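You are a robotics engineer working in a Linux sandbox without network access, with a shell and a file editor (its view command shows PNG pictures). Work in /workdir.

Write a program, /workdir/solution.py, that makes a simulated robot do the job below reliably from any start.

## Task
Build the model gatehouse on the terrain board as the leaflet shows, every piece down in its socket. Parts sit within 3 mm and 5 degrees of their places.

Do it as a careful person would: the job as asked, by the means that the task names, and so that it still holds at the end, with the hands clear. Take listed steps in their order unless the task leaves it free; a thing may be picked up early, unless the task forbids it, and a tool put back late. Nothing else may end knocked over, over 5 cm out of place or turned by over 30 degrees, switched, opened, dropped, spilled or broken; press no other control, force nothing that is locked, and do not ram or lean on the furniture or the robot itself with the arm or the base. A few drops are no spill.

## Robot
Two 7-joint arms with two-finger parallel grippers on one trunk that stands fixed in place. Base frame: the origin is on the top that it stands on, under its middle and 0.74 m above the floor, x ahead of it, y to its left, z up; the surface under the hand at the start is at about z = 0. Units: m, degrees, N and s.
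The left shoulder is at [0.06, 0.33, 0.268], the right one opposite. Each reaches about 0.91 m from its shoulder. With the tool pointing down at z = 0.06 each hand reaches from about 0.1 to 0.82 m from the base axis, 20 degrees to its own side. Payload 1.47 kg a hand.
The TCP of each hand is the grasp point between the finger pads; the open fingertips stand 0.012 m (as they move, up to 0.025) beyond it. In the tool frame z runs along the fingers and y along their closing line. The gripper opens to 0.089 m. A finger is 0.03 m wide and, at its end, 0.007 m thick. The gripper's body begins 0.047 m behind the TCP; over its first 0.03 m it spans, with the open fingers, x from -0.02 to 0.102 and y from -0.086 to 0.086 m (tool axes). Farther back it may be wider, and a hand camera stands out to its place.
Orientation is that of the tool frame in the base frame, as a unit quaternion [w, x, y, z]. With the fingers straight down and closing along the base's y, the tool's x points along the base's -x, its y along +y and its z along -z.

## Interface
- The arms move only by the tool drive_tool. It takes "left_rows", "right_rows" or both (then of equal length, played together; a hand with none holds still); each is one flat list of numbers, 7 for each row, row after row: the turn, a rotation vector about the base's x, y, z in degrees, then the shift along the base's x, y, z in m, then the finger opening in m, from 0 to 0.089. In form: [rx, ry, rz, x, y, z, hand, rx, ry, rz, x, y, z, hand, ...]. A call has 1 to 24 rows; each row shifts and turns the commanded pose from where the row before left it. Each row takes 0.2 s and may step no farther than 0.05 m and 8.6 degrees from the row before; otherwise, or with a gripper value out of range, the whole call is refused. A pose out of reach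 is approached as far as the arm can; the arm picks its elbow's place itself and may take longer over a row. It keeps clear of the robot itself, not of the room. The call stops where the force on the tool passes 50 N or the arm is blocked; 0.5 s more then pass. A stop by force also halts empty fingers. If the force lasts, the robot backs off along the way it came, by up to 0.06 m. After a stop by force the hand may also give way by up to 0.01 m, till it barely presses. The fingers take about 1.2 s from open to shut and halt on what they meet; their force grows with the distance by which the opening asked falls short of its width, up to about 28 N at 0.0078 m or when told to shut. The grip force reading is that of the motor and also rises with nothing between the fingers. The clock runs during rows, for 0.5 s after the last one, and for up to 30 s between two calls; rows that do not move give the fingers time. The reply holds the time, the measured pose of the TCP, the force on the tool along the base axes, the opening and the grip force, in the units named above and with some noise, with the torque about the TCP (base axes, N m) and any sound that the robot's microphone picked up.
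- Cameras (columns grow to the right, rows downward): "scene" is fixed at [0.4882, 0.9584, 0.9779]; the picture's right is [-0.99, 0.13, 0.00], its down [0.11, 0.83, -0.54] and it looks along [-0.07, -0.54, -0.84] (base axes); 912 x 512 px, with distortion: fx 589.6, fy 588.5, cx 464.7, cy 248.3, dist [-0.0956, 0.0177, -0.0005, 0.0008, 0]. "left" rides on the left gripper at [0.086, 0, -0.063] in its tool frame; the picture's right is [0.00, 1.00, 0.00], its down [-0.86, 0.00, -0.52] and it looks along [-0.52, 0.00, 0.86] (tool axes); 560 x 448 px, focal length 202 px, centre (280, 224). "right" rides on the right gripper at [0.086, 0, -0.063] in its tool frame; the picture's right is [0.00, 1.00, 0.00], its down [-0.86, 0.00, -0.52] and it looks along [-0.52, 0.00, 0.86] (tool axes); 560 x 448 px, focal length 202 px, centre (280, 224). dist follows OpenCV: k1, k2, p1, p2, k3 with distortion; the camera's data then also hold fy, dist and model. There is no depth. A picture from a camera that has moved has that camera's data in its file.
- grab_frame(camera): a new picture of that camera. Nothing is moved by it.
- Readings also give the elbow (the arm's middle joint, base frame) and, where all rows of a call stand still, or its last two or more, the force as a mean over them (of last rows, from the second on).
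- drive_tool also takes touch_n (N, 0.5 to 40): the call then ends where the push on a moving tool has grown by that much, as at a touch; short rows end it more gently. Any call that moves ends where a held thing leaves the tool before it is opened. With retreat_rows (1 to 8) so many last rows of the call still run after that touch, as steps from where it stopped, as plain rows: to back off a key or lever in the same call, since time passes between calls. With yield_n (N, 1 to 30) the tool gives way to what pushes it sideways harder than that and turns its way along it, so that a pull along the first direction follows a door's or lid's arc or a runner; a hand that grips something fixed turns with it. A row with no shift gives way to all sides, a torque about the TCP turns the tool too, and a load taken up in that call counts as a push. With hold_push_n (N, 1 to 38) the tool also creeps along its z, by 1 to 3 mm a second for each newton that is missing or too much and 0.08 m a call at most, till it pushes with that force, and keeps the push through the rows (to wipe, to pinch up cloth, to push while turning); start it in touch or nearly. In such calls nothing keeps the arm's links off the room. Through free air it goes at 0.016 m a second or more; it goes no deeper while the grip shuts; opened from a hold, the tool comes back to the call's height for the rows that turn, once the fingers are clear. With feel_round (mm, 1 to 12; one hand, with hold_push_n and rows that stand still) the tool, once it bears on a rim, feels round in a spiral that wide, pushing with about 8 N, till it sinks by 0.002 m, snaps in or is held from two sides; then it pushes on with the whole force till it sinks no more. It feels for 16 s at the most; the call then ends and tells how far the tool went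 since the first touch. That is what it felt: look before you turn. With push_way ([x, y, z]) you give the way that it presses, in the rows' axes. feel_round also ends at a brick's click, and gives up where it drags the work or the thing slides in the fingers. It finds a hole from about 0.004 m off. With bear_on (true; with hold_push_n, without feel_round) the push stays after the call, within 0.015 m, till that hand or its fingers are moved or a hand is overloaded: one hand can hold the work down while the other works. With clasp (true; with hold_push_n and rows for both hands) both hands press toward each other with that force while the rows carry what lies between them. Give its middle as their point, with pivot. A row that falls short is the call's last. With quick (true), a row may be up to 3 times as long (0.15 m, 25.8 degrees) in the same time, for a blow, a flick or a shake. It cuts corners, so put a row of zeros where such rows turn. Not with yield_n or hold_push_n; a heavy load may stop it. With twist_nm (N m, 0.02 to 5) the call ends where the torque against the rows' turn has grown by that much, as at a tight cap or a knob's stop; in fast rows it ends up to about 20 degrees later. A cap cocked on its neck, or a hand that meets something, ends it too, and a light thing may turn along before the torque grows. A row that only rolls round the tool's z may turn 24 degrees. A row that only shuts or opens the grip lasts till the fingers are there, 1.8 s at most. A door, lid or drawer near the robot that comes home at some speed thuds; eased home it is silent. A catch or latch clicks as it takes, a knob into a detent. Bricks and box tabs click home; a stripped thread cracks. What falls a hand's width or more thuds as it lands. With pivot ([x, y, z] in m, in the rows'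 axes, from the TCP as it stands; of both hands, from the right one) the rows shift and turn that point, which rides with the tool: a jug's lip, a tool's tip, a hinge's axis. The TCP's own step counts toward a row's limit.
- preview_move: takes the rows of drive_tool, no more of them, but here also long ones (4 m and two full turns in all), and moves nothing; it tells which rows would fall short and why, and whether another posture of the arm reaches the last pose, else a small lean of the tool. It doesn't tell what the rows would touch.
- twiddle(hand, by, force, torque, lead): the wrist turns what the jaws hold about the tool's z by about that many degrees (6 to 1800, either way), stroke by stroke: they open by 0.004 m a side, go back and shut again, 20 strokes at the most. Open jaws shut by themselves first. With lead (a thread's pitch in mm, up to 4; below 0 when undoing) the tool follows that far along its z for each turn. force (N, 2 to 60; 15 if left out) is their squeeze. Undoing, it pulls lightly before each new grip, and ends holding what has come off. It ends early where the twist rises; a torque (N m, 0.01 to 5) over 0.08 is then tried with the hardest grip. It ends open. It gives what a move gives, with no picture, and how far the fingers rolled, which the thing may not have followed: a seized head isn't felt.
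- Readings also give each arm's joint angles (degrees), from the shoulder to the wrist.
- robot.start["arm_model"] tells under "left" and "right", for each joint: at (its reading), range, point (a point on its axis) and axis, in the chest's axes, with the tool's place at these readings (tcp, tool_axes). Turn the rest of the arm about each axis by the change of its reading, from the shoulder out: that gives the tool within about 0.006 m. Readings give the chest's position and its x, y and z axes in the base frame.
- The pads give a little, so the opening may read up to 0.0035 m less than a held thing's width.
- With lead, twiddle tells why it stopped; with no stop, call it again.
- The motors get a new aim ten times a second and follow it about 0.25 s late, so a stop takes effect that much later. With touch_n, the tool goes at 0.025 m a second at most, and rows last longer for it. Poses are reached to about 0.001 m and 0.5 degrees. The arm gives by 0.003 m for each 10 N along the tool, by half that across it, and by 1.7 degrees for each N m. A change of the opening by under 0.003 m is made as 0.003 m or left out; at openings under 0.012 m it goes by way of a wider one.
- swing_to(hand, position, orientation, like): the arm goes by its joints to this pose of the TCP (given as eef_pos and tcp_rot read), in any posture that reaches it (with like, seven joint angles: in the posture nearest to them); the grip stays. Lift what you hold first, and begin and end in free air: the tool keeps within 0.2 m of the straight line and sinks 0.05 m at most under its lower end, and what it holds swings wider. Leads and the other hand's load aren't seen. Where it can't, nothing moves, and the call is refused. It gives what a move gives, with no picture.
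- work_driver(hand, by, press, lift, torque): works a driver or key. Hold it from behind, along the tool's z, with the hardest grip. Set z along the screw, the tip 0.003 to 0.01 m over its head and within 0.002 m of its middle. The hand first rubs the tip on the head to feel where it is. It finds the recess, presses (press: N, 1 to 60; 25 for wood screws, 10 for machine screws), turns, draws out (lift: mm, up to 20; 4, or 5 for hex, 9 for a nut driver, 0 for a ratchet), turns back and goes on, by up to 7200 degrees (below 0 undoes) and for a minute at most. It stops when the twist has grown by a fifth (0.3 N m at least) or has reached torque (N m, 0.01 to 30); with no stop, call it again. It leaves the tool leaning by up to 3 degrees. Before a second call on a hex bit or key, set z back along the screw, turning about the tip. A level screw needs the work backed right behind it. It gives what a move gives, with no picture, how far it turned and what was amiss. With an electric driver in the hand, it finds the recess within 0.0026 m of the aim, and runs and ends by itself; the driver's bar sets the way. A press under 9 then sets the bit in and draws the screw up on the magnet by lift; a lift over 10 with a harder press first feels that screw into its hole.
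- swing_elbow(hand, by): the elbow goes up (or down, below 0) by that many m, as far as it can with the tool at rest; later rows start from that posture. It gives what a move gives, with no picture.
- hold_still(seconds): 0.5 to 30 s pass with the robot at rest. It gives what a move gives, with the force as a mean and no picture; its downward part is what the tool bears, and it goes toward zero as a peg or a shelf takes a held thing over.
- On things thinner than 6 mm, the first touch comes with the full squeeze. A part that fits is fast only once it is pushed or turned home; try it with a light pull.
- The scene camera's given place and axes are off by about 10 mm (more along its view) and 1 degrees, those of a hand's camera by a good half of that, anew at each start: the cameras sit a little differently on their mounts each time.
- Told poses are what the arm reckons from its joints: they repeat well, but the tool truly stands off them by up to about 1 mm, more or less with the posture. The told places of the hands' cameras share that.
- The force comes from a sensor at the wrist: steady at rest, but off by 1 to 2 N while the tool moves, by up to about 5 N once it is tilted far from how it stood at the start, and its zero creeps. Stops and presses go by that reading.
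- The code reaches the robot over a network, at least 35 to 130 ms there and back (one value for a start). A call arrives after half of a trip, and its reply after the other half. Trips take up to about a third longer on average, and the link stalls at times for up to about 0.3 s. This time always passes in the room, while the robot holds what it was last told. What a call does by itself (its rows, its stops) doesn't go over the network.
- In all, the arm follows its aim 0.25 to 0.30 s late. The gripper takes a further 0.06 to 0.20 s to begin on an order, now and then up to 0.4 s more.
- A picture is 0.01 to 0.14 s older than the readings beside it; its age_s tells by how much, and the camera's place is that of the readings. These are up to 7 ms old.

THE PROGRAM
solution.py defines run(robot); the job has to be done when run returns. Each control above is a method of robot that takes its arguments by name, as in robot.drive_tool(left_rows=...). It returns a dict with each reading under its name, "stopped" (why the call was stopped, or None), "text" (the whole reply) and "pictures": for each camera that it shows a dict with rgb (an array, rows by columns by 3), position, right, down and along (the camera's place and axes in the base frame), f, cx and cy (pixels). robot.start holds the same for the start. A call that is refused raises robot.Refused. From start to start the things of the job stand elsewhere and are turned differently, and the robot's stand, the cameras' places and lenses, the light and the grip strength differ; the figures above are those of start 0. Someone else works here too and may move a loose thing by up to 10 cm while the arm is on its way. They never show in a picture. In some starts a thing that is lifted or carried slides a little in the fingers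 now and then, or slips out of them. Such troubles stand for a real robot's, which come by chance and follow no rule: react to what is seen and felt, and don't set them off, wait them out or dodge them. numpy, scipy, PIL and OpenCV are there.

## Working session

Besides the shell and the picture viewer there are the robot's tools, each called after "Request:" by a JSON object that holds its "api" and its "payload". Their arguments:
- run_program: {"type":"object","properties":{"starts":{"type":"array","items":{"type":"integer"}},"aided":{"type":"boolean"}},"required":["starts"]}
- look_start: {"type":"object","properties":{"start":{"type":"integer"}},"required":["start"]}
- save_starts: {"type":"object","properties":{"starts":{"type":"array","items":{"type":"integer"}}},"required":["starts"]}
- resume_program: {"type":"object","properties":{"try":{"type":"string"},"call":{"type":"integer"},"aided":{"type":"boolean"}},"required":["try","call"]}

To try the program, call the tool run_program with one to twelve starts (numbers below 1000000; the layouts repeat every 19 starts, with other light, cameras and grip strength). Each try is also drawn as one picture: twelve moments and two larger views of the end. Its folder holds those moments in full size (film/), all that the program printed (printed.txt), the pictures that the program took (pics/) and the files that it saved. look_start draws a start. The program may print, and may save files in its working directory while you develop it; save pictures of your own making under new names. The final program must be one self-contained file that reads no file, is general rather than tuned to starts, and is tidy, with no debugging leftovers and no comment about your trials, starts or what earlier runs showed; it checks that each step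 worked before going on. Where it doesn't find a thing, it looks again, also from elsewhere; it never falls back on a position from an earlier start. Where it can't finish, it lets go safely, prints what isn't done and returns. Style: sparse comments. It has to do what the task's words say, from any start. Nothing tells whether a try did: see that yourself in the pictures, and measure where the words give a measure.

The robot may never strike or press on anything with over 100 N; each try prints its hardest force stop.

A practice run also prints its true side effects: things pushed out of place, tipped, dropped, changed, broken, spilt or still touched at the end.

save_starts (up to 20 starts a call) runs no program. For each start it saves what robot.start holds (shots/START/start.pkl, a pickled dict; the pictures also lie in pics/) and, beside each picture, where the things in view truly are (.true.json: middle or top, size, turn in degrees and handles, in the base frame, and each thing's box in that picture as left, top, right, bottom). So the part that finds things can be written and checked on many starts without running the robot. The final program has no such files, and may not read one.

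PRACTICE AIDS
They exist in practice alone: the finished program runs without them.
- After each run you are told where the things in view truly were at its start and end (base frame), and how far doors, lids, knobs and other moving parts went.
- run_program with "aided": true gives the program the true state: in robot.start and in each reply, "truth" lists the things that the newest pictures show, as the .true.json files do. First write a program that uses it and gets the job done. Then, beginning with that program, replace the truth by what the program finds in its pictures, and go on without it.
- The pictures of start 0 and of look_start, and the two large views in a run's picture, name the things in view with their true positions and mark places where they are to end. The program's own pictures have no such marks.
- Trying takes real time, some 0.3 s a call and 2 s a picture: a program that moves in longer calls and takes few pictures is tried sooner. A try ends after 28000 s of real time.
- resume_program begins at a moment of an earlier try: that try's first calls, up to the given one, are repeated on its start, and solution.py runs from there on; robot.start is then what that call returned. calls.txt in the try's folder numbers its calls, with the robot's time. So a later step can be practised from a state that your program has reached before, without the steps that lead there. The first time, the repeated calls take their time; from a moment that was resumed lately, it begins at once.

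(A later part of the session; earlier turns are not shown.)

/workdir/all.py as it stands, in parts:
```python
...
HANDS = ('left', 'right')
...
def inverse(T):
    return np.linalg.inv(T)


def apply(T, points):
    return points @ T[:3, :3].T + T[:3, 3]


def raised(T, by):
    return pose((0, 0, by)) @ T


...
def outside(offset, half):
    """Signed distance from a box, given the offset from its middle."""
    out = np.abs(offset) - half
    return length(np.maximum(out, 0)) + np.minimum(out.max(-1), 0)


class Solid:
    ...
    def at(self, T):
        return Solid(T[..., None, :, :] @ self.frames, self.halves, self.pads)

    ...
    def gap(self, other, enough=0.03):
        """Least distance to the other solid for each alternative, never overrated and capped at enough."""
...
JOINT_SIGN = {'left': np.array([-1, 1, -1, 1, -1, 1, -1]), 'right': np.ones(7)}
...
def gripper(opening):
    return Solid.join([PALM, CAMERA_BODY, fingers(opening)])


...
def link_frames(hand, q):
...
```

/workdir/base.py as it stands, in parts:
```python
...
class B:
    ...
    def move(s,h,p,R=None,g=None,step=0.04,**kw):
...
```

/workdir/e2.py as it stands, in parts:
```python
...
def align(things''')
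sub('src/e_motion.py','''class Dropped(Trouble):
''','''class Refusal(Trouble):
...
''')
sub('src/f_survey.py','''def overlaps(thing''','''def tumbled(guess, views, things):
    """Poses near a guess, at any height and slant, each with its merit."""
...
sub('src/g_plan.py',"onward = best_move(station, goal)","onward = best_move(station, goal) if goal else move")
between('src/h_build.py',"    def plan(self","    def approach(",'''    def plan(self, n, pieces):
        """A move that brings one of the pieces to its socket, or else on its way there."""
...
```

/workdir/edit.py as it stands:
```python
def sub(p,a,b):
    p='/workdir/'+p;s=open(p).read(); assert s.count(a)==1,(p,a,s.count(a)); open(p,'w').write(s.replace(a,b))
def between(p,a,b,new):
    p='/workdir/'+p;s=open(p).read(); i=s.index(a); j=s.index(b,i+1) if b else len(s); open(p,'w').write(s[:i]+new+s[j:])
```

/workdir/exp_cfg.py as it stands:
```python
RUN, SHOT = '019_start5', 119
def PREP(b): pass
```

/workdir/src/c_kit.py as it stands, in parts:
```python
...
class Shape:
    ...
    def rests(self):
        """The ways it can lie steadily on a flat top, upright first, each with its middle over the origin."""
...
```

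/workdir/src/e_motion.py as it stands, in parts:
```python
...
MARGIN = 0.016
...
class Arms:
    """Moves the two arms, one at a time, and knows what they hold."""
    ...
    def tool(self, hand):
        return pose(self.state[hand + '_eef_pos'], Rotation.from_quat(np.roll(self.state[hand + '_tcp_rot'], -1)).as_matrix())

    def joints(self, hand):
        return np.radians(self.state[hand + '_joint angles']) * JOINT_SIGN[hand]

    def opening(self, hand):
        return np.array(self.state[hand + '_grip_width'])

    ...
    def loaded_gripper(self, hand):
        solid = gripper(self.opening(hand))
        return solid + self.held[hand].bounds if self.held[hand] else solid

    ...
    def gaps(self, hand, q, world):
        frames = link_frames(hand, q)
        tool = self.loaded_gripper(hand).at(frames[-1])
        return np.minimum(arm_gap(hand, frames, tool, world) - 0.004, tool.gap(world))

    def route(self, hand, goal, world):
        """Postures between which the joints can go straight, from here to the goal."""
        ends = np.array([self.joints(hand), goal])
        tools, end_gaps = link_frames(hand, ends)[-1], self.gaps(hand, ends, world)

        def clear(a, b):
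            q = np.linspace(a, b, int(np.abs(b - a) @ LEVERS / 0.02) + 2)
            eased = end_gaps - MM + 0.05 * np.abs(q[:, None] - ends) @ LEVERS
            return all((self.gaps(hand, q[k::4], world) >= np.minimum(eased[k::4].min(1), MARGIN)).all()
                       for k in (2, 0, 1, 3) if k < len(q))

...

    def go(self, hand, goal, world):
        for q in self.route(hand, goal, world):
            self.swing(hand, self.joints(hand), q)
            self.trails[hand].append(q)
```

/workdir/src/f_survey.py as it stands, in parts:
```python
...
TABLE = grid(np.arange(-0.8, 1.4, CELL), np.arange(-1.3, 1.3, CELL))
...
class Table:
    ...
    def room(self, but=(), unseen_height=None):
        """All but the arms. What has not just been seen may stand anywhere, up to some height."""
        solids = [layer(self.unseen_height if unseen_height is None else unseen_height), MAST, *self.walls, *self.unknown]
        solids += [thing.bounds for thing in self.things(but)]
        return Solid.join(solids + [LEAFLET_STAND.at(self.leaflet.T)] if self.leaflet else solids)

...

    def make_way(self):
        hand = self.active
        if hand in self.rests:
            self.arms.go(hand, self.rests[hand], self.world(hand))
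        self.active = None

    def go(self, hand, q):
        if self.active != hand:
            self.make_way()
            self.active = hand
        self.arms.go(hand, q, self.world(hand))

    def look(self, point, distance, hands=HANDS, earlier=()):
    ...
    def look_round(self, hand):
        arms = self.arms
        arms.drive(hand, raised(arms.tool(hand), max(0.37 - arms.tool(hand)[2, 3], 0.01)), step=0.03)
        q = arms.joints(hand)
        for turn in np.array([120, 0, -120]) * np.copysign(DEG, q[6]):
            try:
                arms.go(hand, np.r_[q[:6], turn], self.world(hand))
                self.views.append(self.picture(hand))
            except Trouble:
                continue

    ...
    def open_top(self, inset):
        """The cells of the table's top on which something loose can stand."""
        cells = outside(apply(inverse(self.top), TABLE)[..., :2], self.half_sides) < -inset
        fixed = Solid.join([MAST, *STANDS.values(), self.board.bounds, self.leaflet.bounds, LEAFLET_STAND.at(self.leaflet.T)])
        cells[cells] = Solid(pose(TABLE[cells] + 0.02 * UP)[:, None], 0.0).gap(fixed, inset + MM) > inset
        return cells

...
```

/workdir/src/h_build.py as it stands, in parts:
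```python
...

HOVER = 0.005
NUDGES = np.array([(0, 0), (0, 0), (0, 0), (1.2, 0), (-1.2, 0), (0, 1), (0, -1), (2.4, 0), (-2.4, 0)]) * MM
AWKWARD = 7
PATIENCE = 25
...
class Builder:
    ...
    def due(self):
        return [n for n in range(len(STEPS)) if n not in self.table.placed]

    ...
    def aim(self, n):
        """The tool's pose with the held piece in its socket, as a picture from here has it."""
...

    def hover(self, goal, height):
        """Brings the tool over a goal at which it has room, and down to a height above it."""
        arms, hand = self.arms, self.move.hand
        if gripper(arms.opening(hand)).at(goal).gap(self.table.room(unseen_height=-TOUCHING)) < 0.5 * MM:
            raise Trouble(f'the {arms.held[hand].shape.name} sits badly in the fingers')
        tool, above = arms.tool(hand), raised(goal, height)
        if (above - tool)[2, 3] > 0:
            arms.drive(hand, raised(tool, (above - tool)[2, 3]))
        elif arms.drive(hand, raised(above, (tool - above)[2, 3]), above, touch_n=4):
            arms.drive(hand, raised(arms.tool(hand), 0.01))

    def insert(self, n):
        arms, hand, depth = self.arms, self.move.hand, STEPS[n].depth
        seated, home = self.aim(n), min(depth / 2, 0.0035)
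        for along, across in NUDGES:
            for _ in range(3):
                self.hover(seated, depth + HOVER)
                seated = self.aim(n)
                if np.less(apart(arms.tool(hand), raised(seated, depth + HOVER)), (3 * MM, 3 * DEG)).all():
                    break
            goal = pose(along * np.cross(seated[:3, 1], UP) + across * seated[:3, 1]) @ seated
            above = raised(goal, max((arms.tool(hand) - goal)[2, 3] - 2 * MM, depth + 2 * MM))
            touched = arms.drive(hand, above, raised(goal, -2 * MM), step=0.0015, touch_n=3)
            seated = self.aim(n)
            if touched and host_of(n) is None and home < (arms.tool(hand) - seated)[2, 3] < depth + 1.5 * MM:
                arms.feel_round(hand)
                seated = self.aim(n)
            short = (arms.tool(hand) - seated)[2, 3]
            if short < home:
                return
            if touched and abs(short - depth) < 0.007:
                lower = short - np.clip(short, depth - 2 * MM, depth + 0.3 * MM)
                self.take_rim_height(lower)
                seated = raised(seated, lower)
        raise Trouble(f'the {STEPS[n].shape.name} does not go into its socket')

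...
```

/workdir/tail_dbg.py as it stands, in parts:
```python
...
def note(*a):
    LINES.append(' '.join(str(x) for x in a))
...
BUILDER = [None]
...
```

```bash
cd /workdir && grep -h -B3 -A1 "!call.*slipped" runs/01[1-9]_*/notes.txt | cut -c1-130 | grep -v -e "model moved" -e picture | head -70
```

```text
  sees curtain wall True [-0.3, -0.2, 0.0] 0.1 0.88
  drive [-0.4, -0.3, -54.8] miss [-0.1, 0.0, -0.0] [0.1, -0.1, 0.1] F [-0.3, 0.5, 0.3] w 33.5 
  !call drive_tool the curtain wall slipped out of the fingers
! take Dropped the curtain wall slipped out of the fingers
--
  sees curtain wall True [-0.3, 0.1, 0.0] 0.2 0.88
  drive [-0.6, -0.4, -54.3] miss [-0.6, -0.0, -0.6] [0.0, 0.0, 0.1] F [-0.2, 0.5, 0.6] w 34.1 
  drive [0.0, 0.0, 110.0] miss [-0.1, -0.1, -0.4] [-0.1, 0.1, -0.0] F [-0.1, 0.4, -0.2] w 16.1 
  !call swing_to the curtain wall slipped out of the fingers
  swing stopped stopped (right hand): the held thing left the tool; the commanded pose is now the measured one
--
  !call swing_to the robot refused a move (it found no way there; nothing moved)
! set_down Trouble the robot refused a move (it found no way there; nothing moved)
! put_aside Trouble the robot refused a move (it found no way there; nothing moved)
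  !call swing_to the curtain wall slipped out of the fingers
  swing stopped stopped (left hand): the held thing left the tool; the commanded pose is now the measured one
--
  drive [0.0, 0.0, 240.0] miss [0.6, 0.2, -0.7] [0.0, 0.0, 0.0] F [0.4, 0.2, -1.2] w 74.1 
  held kept [-0.2, -0.2, -0.2] [0.0, 0.5, 0.0] ev [0.82, 0.97] true-fit [0.2, 0.4, -0.7]
  !call drive_tool the curtain wall slipped out of the fingers
! set_down Dropped the curtain wall slipped out of the fingers
--
  sees grey storey True [-0.1, -0.1, 0.0] 0.4 0.87
  drive [-0.3, 0.1, -49.8] miss [-0.1, -0.0, 1.1] [0.0, 0.1, -0.3] F [0.0, 0.0, 0.2] w 70.0 
  drive [0.0, 0.0, 110.0] miss [-0.2, 0.7, 0.1] [0.0, 0.0, 0.0] F [0.0, -0.1, -0.4] w 52.0 
  !call swing_to the grey storey slipped out of the fingers left from [-56.0, -15.0, -6.0, 142.0, -0.0, 52.0, 7.0] to [-57.0, -15.
  swing stopped stopped (left hand): the held thing left the tool; the commanded pose is now the measured one
--
  sees grey storey True [0.1, -0.3, 0.0] -0.2 0.84
  drive [0.2, -0.6, -49.7] miss [-0.2, 0.5, 0.8] [0.1, -0.1, -0.0] F [0.0, 0.0, -0.2] w 69.9 
  !call drive_tool the grey storey slipped out of the fingers
! take Dropped the grey storey slipped out of the fingers
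--
  sees beige storey True [0.1, 0.3, 0.0] -0.2 0.81
  drive [0.0, -0.1, -51.8] miss [0.1, 0.0, -0.4] [-0.1, 0.0, 0.1] F [0.0, -0.2, 0.0] w 69.9 
  !call drive_tool the beige storey slipped out of the fingers
! take Dropped the beige storey slipped out of the fingers
--
  !call swing_to the robot refused a move (it found no way there; nothing moved) left from [-53.0, -4.0, 30.0, 137.0, -51.0, 3.0, 
  !call swing_to the robot refused a move (it found no way there; nothing moved) left from [-53.0, -4.0, 30.0, 137.0, -51.0, 3.0, 
  !call swing_to the robot refused a move (it found no way there; nothing moved) left from [-59.0, -13.0, 28.0, 137.0, -76.0, -17.
  !call swing_to the bridge slipped out of the fingers left from [-72.0, -23.0, 32.0, 136.0, -103.0, -38.0, 129.0] to [-95.0, -43.
  swing stopped stopped (left hand): the held thing left the tool; the commanded pose is now the measured one
--
  RIM lower -0.2
  drive [0.0, 0.0, 5.0] miss [0.0, 0.1, -1.0] [-0.1, -0.0, 0.0] F [0.0, -0.4, 0.0] w 40.0 
  !call hold_still the bridge slipped out of the fingers
! place Dropped the bridge slipped out of the fingers
--
  held SLID [1.1, 0.1, 3.8] [0.1, -0.3, -0.0] ev [0.68, 0.85] true-fit [0.6, -0.7, 1.0] zspan 1.0
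  !call drive_tool the curtain wall slipped out of the fingers
! place Dropped the curtain wall slipped out of the fingers
--
  sees beige storey True [0.1, 0.0, 0.0] -0.1 0.85
  drive [0.0, -0.5, -51.5] miss [0.1, 0.1, -0.7] [0.1, -0.1, -0.0] F [-0.1, -0.1, 0.1] w 70.0 
  !call drive_tool the beige storey slipped out of the fingers
! take Dropped the beige storey slipped out of the fingers
--
  sees beige storey True [-0.1, -0.0, 0.0] -0.4 0.74
  drive [0.1, -1.1, -52.0] miss [0.3, -0.6, -0.5] [0.0, 0.0, -0.1] F [0.7, -0.3, 0.0] w 69.9 
  !call drive_tool the beige storey slipped out of the fingers
! take Dropped the beige storey slipped out of the fingers
--
  sees beige storey True [0.2, 0.1, 0.0] -0.1 0.82
  drive [0.6, -0.5, -52.1] miss [0.2, 0.4, -0.0] [-0.1, 0.0, 0.2] F [0.3, -0.6, 0.4] w 70.5 
  drive [0.0, 0.0, 110.0] miss [-0.7, 1.0, -1.1] [0.0, 0.0, 0.0] F [0.3, -0.7, -0.7] w 51.9 
  !call swing_to the beige storey slipped out of the fingers right from [-20.0, 19.0, -1.0, 101.0, 0.0, 60.0, 30.0] to [-18.0, 13.
  swing stopped stopped (right hand): the held thing left the tool; the commanded pose is now the measured one
--
  sees bridge True [0.0, -0.3, 0.0] 0.1 0.89
```

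```bash
cd /workdir && export OMP_NUM_THREADS=1 && grep -h "FOUND" runs/01[1-9]_*/notes.txt | cut -c1-100 | awk '{$1=$1};1' | head -50; python3 - <<'E'
from edit import *
sub('src/h_build.py','''    def hover(self, goal, height):
        """Brings the tool over a goal at which it has room, and down to a height above it."""
        arms, hand = self.arms, self.move.hand
        if gripper(arms.opening(hand)).at(goal).gap(''','''    def hover(self, goal, height):
        """Brings the tool over a goal at which it has room, and down to a height above it."""
        arms, hand = self.arms, self.move.hand
        if gripper(arms.opening(hand)).at(raised(goal, max(height - HOVER - GUIDED, 0))).gap(''')
sub('src/h_build.py',"seated, home = self.aim(n), min(depth / 2, 0.0035)","seated, home = self.aim(n), min(depth / 2, 0.0035) + max(depth - GUIDED, 0)")
sub('src/h_build.py',"HOVER = 0.005\n","HOVER = 0.005\nGUIDED = 0.045  # A piece that is this far in a deep slot may be let go; it slides home by itself.\n")
sub('src/e_motion.py','''    def route(self, hand, goal, world):
        """Postures between which the joints can go straight, from here to the goal."""''','''    def route(self, hand, goal, world, allowed=np.isfinite):
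        """Postures between which the joints can go straight to the goal, with the tool at allowed points."""''')
sub('src/e_motion.py','''            return all((self.gaps(hand, q[k::4], world) >= np.minimum(eased[k::4].min(1), MARGIN)).all()
                       for k in (2, 0, 1, 3) if k < len(q))''','''            return allowed(link_frames(hand, q)[-1][:, :3, 3]).all() and all(
                (self.gaps(hand, q[k::4], world) >= np.minimum(eased[k::4].min(1), MARGIN)).all()
                for k in (2, 0, 1, 3) if k < len(q))''')
sub('src/e_motion.py','''    def go(self, hand, goal, world):
        for q in self.route(hand, goal, world):
''','''    def go(self, hand, route):
        for q in route:
''')
sub('src/f_survey.py',"self.arms.go(hand, self.rests[hand], self.world(hand))","self.arms.go(hand, self.route(hand, self.rests[hand]))")
sub('src/f_survey.py',"        self.arms.go(hand, q, self.world(hand))\n","        self.arms.go(hand, self.route(hand, q))\n")
sub('src/f_survey.py',"arms.go(hand, np.r_[q[:6], turn], self.world(hand))","arms.go(hand, self.route(hand, np.r_[q[:6], turn]))")
sub('src/f_survey.py',"    def make_way(self):",'''    def inset(self, points):
        """How far within the top's edge the points lie."""
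        return -outside(apply(inverse(self.top), points)[..., :2], self.half_sides)

    def route(self, hand, q):
        """A clear way to a posture. What the hand holds stays over the table if it can."""
        arms, world = self.arms, self.world(hand)
        if arms.held[hand]:
            ends = self.inset(link_frames(hand, np.array([arms.joints(hand), q]))[-1][:, :3, 3])
            with suppress(Trouble):
                return arms.route(hand, q, world, lambda points: self.inset(points) > min(*ends, 0.13) - 0.01)
        return arms.route(hand, q, world)

    def make_way(self):''')
sub('src/f_survey.py',"cells = outside(apply(inverse(self.top), TABLE)[..., :2], self.half_sides) < -inset","cells = self.inset(TABLE) > inset")
E
grep -n "arms.go(\|\.route(" src/*.py
cat > tail_drop.py <<'E'

# ---- fault injection for development
DROP = dict(rng=None, due=None, done=set())
_take = Builder.take
def _drop_take(b):
    if DROP['rng'] is None: DROP['rng'] = np.random.default_rng(int(b.arms.robot.start['pictures']['left']['rgb'].sum()) % 100000 + SEED)
    n, rng = b.due()[0], DROP['rng']; DROP['due'] = None
    if n not in DROP['done']:
        DROP['done'].add(n)
        if rng.random() < CHANCE.get(n, CHANCE['*']): DROP['due'] = int(rng.choice([0, 1, 1, 1, 2, 3], 1)[0])
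    _take(b)
Builder.take = _drop_take
_call2 = Arms.call
def _drop_call(self, control, **a):
    hand = next((h for h in HANDS if self.held[h]), None); rng = DROP['rng']
    if hand and DROP['due'] is not None and control in ('swing_to', 'drive_tool'):
        DROP['due'] -= 1
        if DROP['due'] < 0:
            DROP['due'] = None; share = rng.uniform(.3, 1)
            if control == 'swing_to':
                q = self.joints(hand) + share * (np.radians(a['like']) * JOINT_SIGN[hand] - self.joints(hand)); T = link_frames(hand, q)[-1]
                _call2(self, control, hand=hand, position=T[:3, 3].tolist(), orientation=np.roll(Rotation.from_matrix(T[:3, :3]).as_quat(), 1).tolist(), like=(np.degrees(q) * JOINT_SIGN[hand]).tolist())
            else:
                rows = np.reshape(a[hand + '_rows'], (-1, 7)); rows[:, :6] *= share
                _call2(self, control, **dict(a, **{hand + '_rows': rows.ravel().tolist()}))
            T = self.tool(hand); room = BUILDER[0].table.room(unseen_height=0)
            if self.loaded_gripper(hand).at(T).gap(room, .05) > .035:
                _call2(self, 'drive_tool', **{hand + '_rows': [*map(float, np.r_[rng.uniform(-6, 6, 2), 0]), 0., 0., 0., 0.] * 2})
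            note('  INJECT', self.held[hand].shape.name, self.tool(hand)[:3, 3].round(3).tolist())
            self.state = self.robot.drive_tool(**{hand + '_rows': [0.] * 6 + [float(min(self.grasped + .012, .089))]})
            self.state = self.robot.hold_still(seconds=.5)
            return _call2(self, 'drive_tool', **{hand + '_rows': [0.] * 7})
    return _call2(self, control, **a)
Arms.call = _drop_call
E
echo "SEED, CHANCE = 0, {'*': .15, 4: 1}" > exp_cfg.py; python3 build.py tail_dbg.py exp_cfg.py tail_drop.py
```

```text
FOUND portcullis [0.357, 0.191, 0.062] up [0.0, 0.0, 1.0]
FOUND portcullis [0.381, 0.205, 0.062] up [-0.0, 0.0, -1.0]
FOUND curtain wall [0.502, 0.142, 0.027] up [0.0, 0.0, 1.0]
FOUND curtain wall [0.372, 0.118, 0.049] up [0.0, 0.0, 1.0]
FOUND curtain wall [0.791, 0.532, 0.008] up [-1.0, 0.0, 0.0]
FOUND curtain wall [0.531, 0.311, 0.008] up [-1.0, 0.0, 0.0]
FOUND chest [0.099, 0.08, 0.014] up [0.0, 0.0, 1.0]
FOUND grey storey [0.436, -0.148, 0.016] up [-0.8, -0.01, 0.6]
FOUND chest [0.376, 0.123, 0.036] up [-0.0, 0.0, -1.0]
FOUND curtain wall [0.418, 0.174, 0.041] up [0.01, 0.01, 1.0]
FOUND curtain wall [0.326, 0.08, 0.042] up [0.25, 0.0, 0.97]
FOUND gate arch [0.322, 0.173, 0.05] up [-0.0, 0.0, 1.0]
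FOUND portcullis [0.341, 0.166, 0.054] up [-0.96, -0.16, -0.24]
FOUND grey storey [0.77, 0.028, 0.025] up [-0.5, -0.61, -0.61]
FOUND chest [0.375, 0.121, 0.027] up [0.05, -0.02, 1.0]
FOUND grey storey [0.475, 0.602, 0.026] up [0.0, 1.0, 0.0]
FOUND beige storey [0.375, 0.537, 0.024] up [0.0, 0.0, 1.0]
FOUND bridge [0.581, -0.087, 0.008] up [0.0, 0.0, 1.0]
FOUND roof [0.083, -0.055, 0.033] up [0.01, -0.01, 1.0]
FOUND bridge [0.249, 0.05, 0.03] up [0.0, 0.0, 1.0]
FOUND bridge [0.25, 0.05, 0.028] up [0.01, 0.07, 1.0]
FOUND chest [0.311, -0.397, 0.014] up [0.0, 0.0, 1.0]
FOUND curtain wall [0.373, -0.118, 0.041] up [0.01, 0.0, 1.0]
FOUND chest [-0.0, 0.084, 0.014] up [0.0, 0.0, 1.0]
FOUND beige storey [0.266, -0.204, 0.022] up [0.0, -0.01, 1.0]
FOUND chest [0.245, -0.098, 0.012] up [-0.03, -0.02, 1.0]
FOUND beige storey [0.503, -0.165, 0.022] up [-0.0, -0.01, 1.0]
FOUND beige storey [0.573, -0.484, 0.022] up [0.01, -0.0, 1.0]
FOUND beige storey [0.538, -0.416, 0.024] up [0.01, 1.0, -0.01]
FOUND grey storey [0.217, 0.26, 0.028] up [0.0, 0.0, 1.0]
FOUND bridge [0.256, -0.237, 0.008] up [0.0, 0.0, 1.0]
FOUND chest [0.436, 0.005, 0.014] up [0.0, 0.0, 1.0]
FOUND grey storey [0.593, -0.008, 0.026] up [0.0, 1.0, 0.0]
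FOUND roof [0.577, -0.074, 0.029] up [0.0, 0.0, 1.0]
FOUND bridge [0.412, 0.144, 0.008] up [0.0, 0.0, 1.0]
FOUND chest [0.304, -0.118, 0.017] up [-1.0, 0.0, 0.0]
FOUND portcullis [0.011, 0.132, 0.001] up [-0.01, 1.0, 0.01]
FOUND portcullis [0.359, -0.005, 0.082] up [0.31, -0.1, 0.94]
FOUND portcullis [0.343, -0.009, 0.062] up [0.0, 0.0, 1.0]
FOUND portcullis [0.751, -0.714, 0.04] up [0.0, 0.0, 1.0]
FOUND portcullis [0.771, -0.721, 0.02] up [1.0, 0.0, 0.0]
FOUND portcullis [0.745, -0.723, 0.04] up [0.0, 0.0, 1.0]
FOUND portcullis [0.726, -0.736, 0.04] up [0.0, 0.0, 1.0]
FOUND portcullis [0.684, -0.725, 0.02] up [1.0, 0.0, 0.0]
src/f_survey.py:224:                    self.arms.route(hand, self.rests[hand], world)
src/f_survey.py:237:                return arms.route(hand, q, world, lambda points: self.inset(points) > min(*ends, 0.13) - 0.01)
src/f_survey.py:238:        return arms.route(hand, q, world)
src/f_survey.py:243:            self.arms.go(hand, self.route(hand, self.rests[hand]))
src/f_survey.py:250:        self.arms.go(hand, self.route(hand, q))
src/f_survey.py:292:                arms.go(hand, self.route(hand, np.r_[q[:6], turn]))
2026 lines
```

Request:
{"api": "run_program", "payload": {"starts": [16,17,18,6], "aided": true}}

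```text
start 16: the program ran to its end; ended at 1027 s after 457 calls; force stops 0; side effects: none; picture: runs/025_start16/film.png
truly, at the start (base frame, m): grey tower storey middle [0.444, 0.478, 0.029], turned -2.0 degrees; grey tower storey middle [0.564, 0.101, 0.029], turned 30.0 degrees; beige tower storey middle [0.569, 0.318, 0.024], turned 53.0 degrees; beige tower storey middle [0.487, 0.042, 0.024], turned -79.0 degrees; beige tower storey middle [0.179, 0.0, 0.024], turned 35.0 degrees; battlement middle [0.635, 0.238, 0.015], turned -23.0 degrees; yellow banner middle [0.498, 0.423, 0.039], turned 27.0 degrees; red roof middle [0.007, 0.164, 0.029], turned 121.0 degrees; gate arch middle [0.459, 0.336, 0.035], turned 39.0 degrees; portcullis middle [0.367, 0.403, 0.044], turned -162.0 degrees; curtain wall middle [0.518, 0.284, 0.027], turned 52.0 degrees; curtain wall middle [0.362, -0.023, 0.027], turned 105.0 degrees; wooden bridge middle [0.113, -0.074, 0.009], turned -17.0 degrees; treasure chest middle [0.115, 0.084, 0.014], turned 139.0 degrees; slotted block middle [0.367, 0.402, 0.012], turned -162.0 degrees; terrain board middle [0.329, 0.166, 0.011], turned -135.0 degrees
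truly, at the end (base frame, m): grey tower storey middle [0.444, 0.478, 0.029], turned -2.0 degrees; grey tower storey middle [0.564, 0.101, 0.029], turned 30.0 degrees; beige tower storey middle [0.569, 0.318, 0.024], turned 53.0 degrees; beige tower storey middle [0.487, 0.042, 0.024], turned -79.0 degrees; beige tower storey middle [0.179, 0.0, 0.024], turned 35.0 degrees; battlement middle [0.635, 0.238, 0.015], turned -23.0 degrees; yellow banner middle [0.498, 0.423, 0.039], turned 27.0 degrees; red roof middle [0.007, 0.164, 0.029], turned 121.0 degrees; gate arch middle [0.321, 0.174, 0.05], turned -135.0 degrees; portcullis middle [0.354, 0.246, 0.024], turned -160.0 degrees; curtain wall middle [0.32, 0.078, 0.041], turned 44.0 degrees; curtain wall middle [0.417, 0.173, 0.041], turned -135.0 degrees; wooden bridge middle [0.113, -0.074, 0.009], turned -17.0 degrees; treasure chest middle [0.374, 0.121, 0.028], turned -135.0 degrees; masking tape middle [0.304, -0.445, 0.013], turned -120.0 degrees
Trouble: the curtain wall slipped out of the fingers.
Trouble: the portcullis slipped out of the fingers.
Trouble: the fingers did not close on the portcullis as they should.
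Trouble: there is no way to take the portcullis.
Trouble: there is no way to take the portcullis.
Trouble: there is no way to take the portcullis.
Trouble: there is no way to take the portcullis.
Trouble: there is no way to take the portcullis.
Trouble: there is no way to take the portcullis.
Trouble: there is no way to take the portcullis.
Giving up: too many attempts came to nothing.
Not in place: portcullis, grey storey, grey storey, beige storey, beige storey, battlement, beige storey, banner, roof, bridge.
rim hits 0 feels 2 slides 0 placed 4 views 116 calls 339 time 1026.9 real 1377 cpu 530 MB 788

start 17: the program ran to its end; ended at 1238 s after 737 calls; force stops 1, the hardest at 50 N; side effects: none; picture: runs/025_start17/film.png
truly, at the start (base frame, m): grey tower storey middle [0.413, 0.313, 0.029], turned -18.0 degrees; grey tower storey middle [0.375, -0.159, 0.029], turned -28.0 degrees; beige tower storey middle [0.489, 0.485, 0.024], turned 180.0 degrees; beige tower storey middle [0.36, -0.291, 0.024], turned 150.0 degrees; beige tower storey middle [0.478, 0.053, 0.024], turned 163.0 degrees; yellow banner middle [0.501, 0.148, 0.039], turned -102.0 degrees; red roof middle [0.482, -0.096, 0.029], turned -71.0 degrees; gate arch middle [0.241, 0.26, 0.035], turned -26.0 degrees; portcullis middle [0.281, 0.374, 0.044], turned -78.0 degrees; curtain wall middle [0.496, 0.216, 0.027], turned -106.0 degrees; curtain wall middle [0.491, -0.307, 0.027], turned 15.0 degrees; wooden bridge middle [0.281, -0.213, 0.009], turned 167.0 degrees; terrain board middle [0.315, 0.05, 0.011], turned -90.0 degrees; slotted block middle [0.282, 0.374, 0.012], turned -78.0 degrees; gatehouse leaflet middle [0.692, 0.021, 0.133], turned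 -94.0 degrees
truly, at the end (base frame, m): grey tower storey middle [0.305, 0.118, 0.044], turned 89.0 degrees; grey tower storey middle [0.305, -0.019, 0.044], turned -90.0 degrees; beige tower storey middle [0.305, -0.019, 0.089], turned 90.0 degrees; beige tower storey middle [0.305, -0.019, 0.129], turned 90.0 degrees; beige tower storey middle [0.305, 0.117, 0.089], turned -1.0 degrees; battlement middle [0.305, 0.117, 0.12], turned -90.0 degrees; yellow banner middle [0.305, 0.116, 0.153], turned -90.0 degrees; red roof middle [0.306, -0.019, 0.174], turned -180.0 degrees; gate arch middle [0.305, 0.05, 0.05], turned 90.0 degrees; curtain wall middle [0.373, -0.018, 0.041], turned -90.0 degrees; curtain wall middle [0.373, 0.118, 0.041], turned -90.0 degrees; wooden bridge middle [0.252, 0.05, 0.027], turned 90.0 degrees; treasure chest middle [0.38, 0.05, 0.028], turned 90.0 degrees
Trouble: the portcullis slipped out of the fingers.
Trouble: the fingers did not close on the portcullis as they should.
Trouble: the fingers did not close on the portcullis as they should.
Trouble: the fingers did not close on the portcullis as they should.
Trouble: the fingers did not close on the portcullis as they should.
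Trouble: the grey storey is not where it was.
All pieces are in their sockets.
rim hits 0 feels 3 slides 0 placed 14 views 181 calls 556 time 1237.6 real 1336 cpu 214 MB 450

start 18: the program ran to its end; ended at 1124 s after 450 calls; force stops 0; side effects: none; picture: runs/025_start18/film.png
truly, at the start (base frame, m): grey tower storey middle [0.149, 0.137, 0.029], turned -174.0 degrees; grey tower storey middle [0.482, -0.14, 0.029], turned 33.0 degrees; beige tower storey middle [0.466, 0.146, 0.024], turned -36.0 degrees; beige tower storey middle [0.375, -0.246, 0.024], turned -80.0 degrees; beige tower storey middle [0.363, -0.354, 0.024], turned -83.0 degrees; battlement middle [0.502, -0.037, 0.015], turned -164.0 degrees; yellow banner middle [0.17, 0.243, 0.039], turned 128.0 degrees; red roof middle [0.476, -0.42, 0.029], turned -158.0 degrees; gate arch middle [0.368, 0.178, 0.035], turned -56.0 degrees; portcullis middle [0.391, 0.279, 0.044], turned -63.0 degrees; curtain wall middle [0.367, 0.366, 0.027], turned 127.0 degrees; curtain wall middle [0.283, -0.455, 0.027], turned -94.0 degrees; wooden bridge middle [0.258, -0.337, 0.009], turned 22.0 degrees; treasure chest middle [0.14, -0.409, 0.014], turned -65.0 degrees; terrain board middle [0.315, -0.05, 0.011], turned -90.0 degrees; gatehouse leaflet middle [0.687, -0.123, 0.133], turned -88.0 degrees
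truly, at the end (base frame, m): grey tower storey middle [0.149, 0.137, 0.029], turned -174.0 degrees; grey tower storey middle [0.482, -0.14, 0.029], turned 33.0 degrees; beige tower storey middle [0.466, 0.146, 0.024], turned -36.0 degrees; beige tower storey middle [0.375, -0.246, 0.024], turned -80.0 degrees; beige tower storey middle [0.363, -0.354, 0.024], turned -83.0 degrees; battlement middle [0.502, -0.037, 0.015], turned -164.0 degrees; yellow banner middle [0.17, 0.243, 0.039], turned 128.0 degrees; red roof middle [0.476, -0.42, 0.029], turned -158.0 degrees; gate arch middle [0.305, -0.05, 0.05], turned 90.0 degrees; portcullis middle [0.299, 0.103, 0.002], turned 89.0 degrees; curtain wall middle [0.373, -0.119, 0.041], turned 90.0 degrees; curtain wall middle [0.373, 0.018, 0.041], turned -90.0 degrees; wooden bridge middle [0.258, -0.337, 0.009], turned 22.0 degrees; treasure chest middle [0.38, -0.05, 0.028], turned 91.0 degrees
Trouble: the portcullis slipped out of the fingers.
Trouble: there is no way to take the portcullis.
Trouble: there is no way to take the portcullis.
Trouble: there is no way to take the portcullis.
Trouble: there is no way to take the portcullis.
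Trouble: there is no way to take the portcullis.
Trouble: there is no way to take the portcullis.
Trouble: there is no way to take the portcullis.
Trouble: there is no way to take the portcullis.
Giving up: too many attempts came to nothing.
Not in place: portcullis, grey storey, grey storey, beige storey, beige storey, battlement, beige storey, banner, roof, bridge.
rim hits 0 feels 1 slides 0 placed 4 views 120 calls 330 time 1123.8 real 1479 cpu 580 MB 803

start 6: the program ran to its end; ended at 1251 s after 562 calls; force stops 0; side effects: none; picture: runs/025_start6/film.png
truly, at the start (base frame, m): grey tower storey middle [0.149, 0.203, 0.029], turned 99.0 degrees; grey tower storey middle [0.5, -0.178, 0.029], turned -24.0 degrees; beige tower storey middle [0.422, 0.41, 0.024], turned -3.0 degrees; beige tower storey middle [0.092, -0.145, 0.024], turned -6.0 degrees; beige tower storey middle [0.106, -0.064, 0.024], turned -65.0 degrees; battlement middle [0.383, 0.286, 0.015], turned 42.0 degrees; yellow banner middle [0.278, 0.376, 0.039], turned -151.0 degrees; red roof middle [0.51, -0.341, 0.029], turned 49.0 degrees; gate arch middle [0.347, 0.499, 0.035], turned -96.0 degrees; portcullis middle [0.208, 0.3, 0.044], turned -56.0 degrees; curtain wall middle [0.503, 0.149, 0.027], turned -160.0 degrees; curtain wall middle [0.35, -0.35, 0.027], turned -81.0 degrees; wooden bridge middle [0.485, -0.037, 0.009], turned -9.0 degrees; treasure chest middle [0.355, -0.211, 0.014], turned -33.0 degrees; gatehouse leaflet middle [0.667, -0.021, 0.133], turned -91.0 degrees; terrain board middle [0.315, 0.05, 0.011], turned -90.0 degrees
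truly, at the end (base frame, m): grey tower storey middle [0.148, 0.202, 0.029], turned 99.0 degrees; grey tower storey middle [0.5, -0.178, 0.029], turned -24.0 degrees; beige tower storey middle [0.422, 0.41, 0.024], turned -3.0 degrees; beige tower storey middle [0.092, -0.145, 0.024], turned -6.0 degrees; beige tower storey middle [0.106, -0.064, 0.024], turned -65.0 degrees; battlement middle [0.383, 0.286, 0.015], turned 42.0 degrees; yellow banner middle [0.278, 0.376, 0.039], turned -151.0 degrees; red roof middle [0.51, -0.341, 0.029], turned 49.0 degrees; gate arch middle [0.305, 0.05, 0.05], turned -89.0 degrees; portcullis middle [0.233, 0.23, 0.002], turned -69.0 degrees; curtain wall middle [0.373, 0.118, 0.041], turned 90.0 degrees; curtain wall middle [0.372, -0.018, 0.041], turned 90.0 degrees; wooden bridge middle [0.485, -0.037, 0.009], turned -9.0 degrees; treasure chest middle [0.38, 0.05, 0.028], turned 90.0 degrees
Trouble: the portcullis slipped out of the fingers.
Trouble: the fingers did not close on the portcullis as they should.
Trouble: the fingers did not close on the portcullis as they should.
Trouble: the fingers did not close on the portcullis as they should.
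Trouble: the fingers did not close on the portcullis as they should.
Trouble: the fingers did not close on the portcullis as they should.
Trouble: the fingers did not close on the portcullis as they should.
Trouble: the fingers did not close on the portcullis as they should.
Trouble: the fingers did not close on the portcullis as they should.
Giving up: too many attempts came to nothing.
Not in place: portcullis, grey storey, grey storey, beige storey, beige storey, battlement, beige storey, banner, roof, bridge.
rim hits 0 feels 1 slides 0 placed 4 views 128 calls 434 time 1251.2 real 1445 cpu 458 MB 945
```

```bash
cd /workdir; for r in 16 17 18 6; do echo "=== $r"; sed -n '/^STEP 4 /,$p' runs/025_start$r/notes.txt | grep -e STEP -e INJECT -e FOUND -e "^!" -e study -e "sees port" -e "done set" -e TOUCH -e "force" | cut -c1-150 | head -34; done
```

```text
=== 16
STEP 4 portcullis t=426 left cost 4.0 at [0.37, 0.4, 0.04] grasp [0.0, -12.0, 89.8] z [0.0, 0.0, -1.0] final True
  sees portcullis True [0.0, 0.7, 0.0] -0.7 0.71
  sees portcullis True [-0.2, 0.9, 0.0] -0.5 0.75
  INJECT portcullis [0.361, 0.282, 0.206]
! place Dropped the portcullis slipped out of the fingers
  study portcullis [0.371, 0.247, 0.024] -> 0.73 [0.371, 0.247, 0.025] cpu 99
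  FOUND portcullis [0.371, 0.247, 0.025] up [-0.01, 1.0, -0.0]
STEP 4 portcullis t=492 right cost 11.8 at [0.37, 0.25, 0.02] grasp [0.0, 24.3, 41.5] z [-0.0, -1.0, 0.0] final False
  sees portcullis True [-0.7, 0.3, 0.0] -0.1 0.77
  sees portcullis True [0.1, 0.4, 0.0] -0.3 0.81
! take Trouble the fingers did not close on the portcullis as they should
  study portcullis [0.353, 0.246, 0.024] -> 0.77 [0.353, 0.246, 0.024] cpu 124
  FOUND portcullis [0.353, 0.246, 0.024] up [0.0, 1.0, 0.0]
! plan Trouble there is no way to take the portcullis
  study portcullis [0.353, 0.246, 0.023] -> 0.73 [0.353, 0.246, 0.024] cpu 183
  FOUND portcullis [0.353, 0.246, 0.024] up [0.0, 1.0, 0.01]
! plan Trouble there is no way to take the portcullis
  study portcullis [0.353, 0.246, 0.024] -> 0.73 [0.353, 0.246, 0.024] cpu 244
  FOUND portcullis [0.353, 0.246, 0.024] up [-0.0, 1.0, 0.01]
! plan Trouble there is no way to take the portcullis
  study portcullis [0.354, 0.246, 0.023] -> 0.73 [0.353, 0.246, 0.024] cpu 306
  FOUND portcullis [0.353, 0.246, 0.024] up [0.0, 1.0, 0.01]
! plan Trouble there is no way to take the portcullis
  study portcullis [0.353, 0.246, 0.022] -> 0.74 [0.353, 0.246, 0.024] cpu 365
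  FOUND portcullis [0.353, 0.246, 0.024] up [0.0, 1.0, 0.01]
! plan Trouble there is no way to take the portcullis
  study portcullis [0.353, 0.246, 0.023] -> 0.74 [0.353, 0.246, 0.024] cpu 424
  FOUND portcullis [0.353, 0.246, 0.024] up [-0.0, 1.0, 0.01]
! plan Trouble there is no way to take the portcullis
  study portcullis [0.354, 0.246, 0.023] -> 0.74 [0.353, 0.246, 0.024] cpu 487
  FOUND portcullis [0.353, 0.246, 0.024] up [-0.0, 1.0, 0.01]
! plan Trouble there is no way to take the portcullis
=== 17
STEP 4 portcullis t=402 left cost 4.3 at [0.28, 0.37, 0.04] grasp [0.0, -12.0, 89.8] z [0.0, 0.0, -1.0] final True
  sees portcullis True [-1.4, 1.9, 0.0] -0.6 0.78
  sees portcullis True [-0.2, 0.0, 0.0] -0.1 0.83
  INJECT portcullis [0.352, 0.175, 0.213]
! place Dropped the portcullis slipped out of the fingers
  study portcullis [0.332, 0.316, 0.002] -> 0.81 [0.332, 0.317, 0.002] cpu 68
  FOUND portcullis [0.332, 0.317, 0.002] up [0.0, 1.0, 0.0]
STEP 4 portcullis t=457 left cost 12.5 at [0.33, 0.32, 0.0] grasp [0.0, 24.3, 9.5] z [-0.0, -1.0, 0.0] final False
  sees portcullis True [0.1, -0.1, 0.0] 0.1 0.82
  sees portcullis True [0.1, -0.2, 0.0] -0.1 0.83
! take Trouble the fingers did not close on the portcullis as they should
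  study portcullis [0.324, 0.318, -0.0] -> 0.80 [0.324, 0.318, 0.002] cpu 84
  FOUND portcullis [0.324, 0.318, 0.002] up [0.0, 1.0, 0.0]
STEP 4 portcullis t=513 left cost 13.8 at [0.32, 0.32, 0.0] grasp [0.0, 24.3, 5.5] z [-0.0, -1.0, -0.0] final False
  sees portcullis True [0.2, 0.2, 0.0] 0.0 0.78
  sees portcullis True [0.1, 0.2, 0.0] -0.1 0.66
! take Trouble the fingers did not close on the portcullis as they should
  study portcullis [0.32, 0.319, -0.0] -> 0.77 [0.32, 0.319, 0.002] cpu 111
  FOUND portcullis [0.32, 0.319, 0.002] up [0.0, -1.0, -0.0]
STEP 4 portcullis t=598 left cost 14.0 at [0.32, 0.32, 0.0] grasp [-0.0, -24.3, 9.5] z [0.0, 1.0, 0.0] final False
  sees portcullis True [-0.1, -0.0, 0.0] 0.0 0.81
  sees portcullis True [0.4, 0.0, 0.0] -0.1 0.82
! take Trouble the fingers did not close on the portcullis as they should
  study portcullis [0.333, 0.316, -0.0] -> 0.83 [0.333, 0.317, 0.002] cpu 129
  FOUND portcullis [0.333, 0.317, 0.002] up [0.0, 1.0, 0.0]
STEP 4 portcullis t=658 left cost 15.7 at [0.33, 0.32, 0.0] grasp [0.0, 24.3, 5.5] z [-0.0, -1.0, -0.0] final False
  sees portcullis True [0.4, 0.4, 0.0] 0.0 0.76
  sees portcullis True [-0.0, -0.1, 0.0] -0.1 0.65
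! take Trouble the fingers did not close on the portcullis as they should
  study portcullis [0.329, 0.317, 0.002] -> 0.82 [0.329, 0.317, 0.002] cpu 146
  FOUND portcullis [0.329, 0.317, 0.002] up [0.0, 1.0, 0.0]
STEP 4 portcullis t=720 left cost 16.3 at [0.33, 0.32, 0.0] grasp [0.0, 24.3, 9.5] z [-0.0, -1.0, 0.0] final False
  sees portcullis True [0.2, 0.1, 0.0] 0.0 0.81
  sees portcullis True [0.0, 0.1, 0.0] -0.0 0.83
=== 18
STEP 4 portcullis t=396 left cost 4.0 at [0.39, 0.28, 0.04] grasp [0.0, -12.0, 89.8] z [0.0, 0.0, -1.0] final True
  sees portcullis True [-0.1, 0.3, 0.0] -1.3 0.71
  sees portcullis True [0.2, 0.0, 0.0] 0.3 0.7
  INJECT portcullis [0.364, 0.048, 0.205]
! place Dropped the portcullis slipped out of the fingers
  study portcullis [0.3, 0.101, 0.002] -> 0.66 [0.299, 0.103, -0.0] cpu 77
  FOUND portcullis [0.299, 0.103, -0.0] up [0.01, 1.0, 0.01]
! plan Trouble there is no way to take the portcullis
  study portcullis [0.309, 0.093, 0.002] -> 0.66 [0.299, 0.103, -0.0] cpu 135
  FOUND portcullis [0.299, 0.103, -0.0] up [-0.02, 1.0, -0.0]
! plan Trouble there is no way to take the portcullis
  study portcullis [0.298, 0.103, 0.002] -> 0.67 [0.298, 0.103, -0.001] cpu 194
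  FOUND portcullis [0.298, 0.103, -0.001] up [-0.03, 1.0, 0.01]
! plan Trouble there is no way to take the portcullis
  study portcullis [0.309, 0.094, 0.002] -> 0.67 [0.298, 0.103, -0.0] cpu 255
  FOUND portcullis [0.298, 0.103, -0.0] up [-0.01, 1.0, -0.01]
! plan Trouble there is no way to take the portcullis
  study portcullis [0.288, 0.076, 0.028] -> 0.41 [0.298, 0.083, 0.017] cpu 321
  study portcullis [0.309, 0.093, 0.002] -> 0.66 [0.299, 0.103, 0.0] cpu 333
  FOUND portcullis [0.299, 0.103, 0.0] up [-0.0, 1.0, 0.0]
! plan Trouble there is no way to take the portcullis
  study portcullis [0.32, -0.034, 0.061] -> 0.00 None cpu 393
  study portcullis [0.298, 0.102, 0.002] -> 0.66 [0.299, 0.103, -0.0] cpu 407
  FOUND portcullis [0.299, 0.103, -0.0] up [-0.01, 1.0, -0.0]
! plan Trouble there is no way to take the portcullis
  study portcullis [0.299, 0.102, 0.002] -> 0.66 [0.299, 0.103, -0.0] cpu 473
  FOUND portcullis [0.299, 0.103, -0.0] up [0.02, 1.0, -0.0]
! plan Trouble there is no way to take the portcullis
  study portcullis [0.299, 0.102, 0.002] -> 0.66 [0.299, 0.103, -0.0] cpu 537
  FOUND portcullis [0.299, 0.103, -0.0] up [0.01, 1.0, 0.0]
! plan Trouble there is no way to take the portcullis
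=== 6
STEP 4 portcullis t=398 left cost 5.3 at [0.21, 0.3, 0.04] grasp [-0.0, -14.3, 89.0] z [0.0, 0.26, -0.97] final True
  sees portcullis True [-0.8, -0.8, 0.0] 0.7 0.49
  sees portcullis True [-0.5, 0.1, 0.0] -0.8 0.57
  INJECT portcullis [0.247, 0.296, 0.203]
! place Dropped the portcullis slipped out of the fingers
  study portcullis [0.227, 0.225, 0.002] -> 0.75 [0.226, 0.225, 0.002] cpu 74
  FOUND portcullis [0.226, 0.225, 0.002] up [0.0, 1.0, 0.0]
STEP 4 portcullis t=482 left cost 13.9 at [0.23, 0.22, 0.0] grasp [0.0, 24.3, 41.5] z [-0.0, -1.0, 0.0] final False
  sees portcullis True [0.1, -0.3, 0.0] 0.0 0.65
  sees portcullis True [-0.6, 0.0, 0.0] -0.0 0.75
! take Trouble the fingers did not close on the portcullis as they should
  study portcullis [0.232, 0.216, 0.002] -> 0.71 [0.231, 0.216, 0.002] cpu 143
  FOUND portcullis [0.231, 0.216, 0.002] up [0.0, 1.0, 0.0]
STEP 4 portcullis t=581 left cost 15.1 at [0.23, 0.22, 0.0] grasp [0.0, 24.3, 21.5] z [-0.0, -1.0, -0.0] final False
  sees portcullis True [0.1, -0.3, 0.0] -0.1 0.77
  sees portcullis True [0.5, 0.5, 0.0] -0.0 0.85
! take Trouble the fingers did not close on the portcullis as they should
  study portcullis [0.229, 0.221, 0.002] -> 0.75 [0.229, 0.221, 0.002] cpu 191
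  FOUND portcullis [0.229, 0.221, 0.002] up [0.0, 1.0, 0.0]
STEP 4 portcullis t=681 left cost 16.5 at [0.23, 0.22, 0.0] grasp [0.0, 24.3, 29.5] z [-0.0, -1.0, -0.0] final False
  sees portcullis True [-0.0, -0.1, 0.0] 0.0 0.77
  sees portcullis True [0.6, 0.4, 0.0] 0.0 0.83
! take Trouble the fingers did not close on the portcullis as they should
  study portcullis [0.226, 0.227, 0.002] -> 0.71 [0.226, 0.227, 0.002] cpu 219
  FOUND portcullis [0.226, 0.227, 0.002] up [0.0, 1.0, 0.0]
STEP 4 portcullis t=766 left cost 15.5 at [0.23, 0.23, 0.0] grasp [0.0, 24.3, 53.5] z [-0.0, -1.0, 0.0] final False
  sees portcullis True [0.3, -0.1, 0.0] -0.1 0.66
  sees portcullis True [-0.5, -0.2, 0.0] -0.0 0.76
! take Trouble the fingers did not close on the portcullis as they should
  study portcullis [0.241, 0.228, 0.002] -> 0.71 [0.23, 0.222, 0.002] cpu 272
  FOUND portcullis [0.23, 0.222, 0.002] up [0.0, 1.0, 0.0]
STEP 4 portcullis t=878 left cost 15.4 at [0.23, 0.22, 0.0] grasp [0.0, 24.3, 13.5] z [-0.0, -1.0, 0.0] final False
  sees portcullis True [0.1, 0.0, 0.0] 0.0 0.63
  sees portcullis True [-1.1, -0.5, 0.0] -0.1 0.62
```

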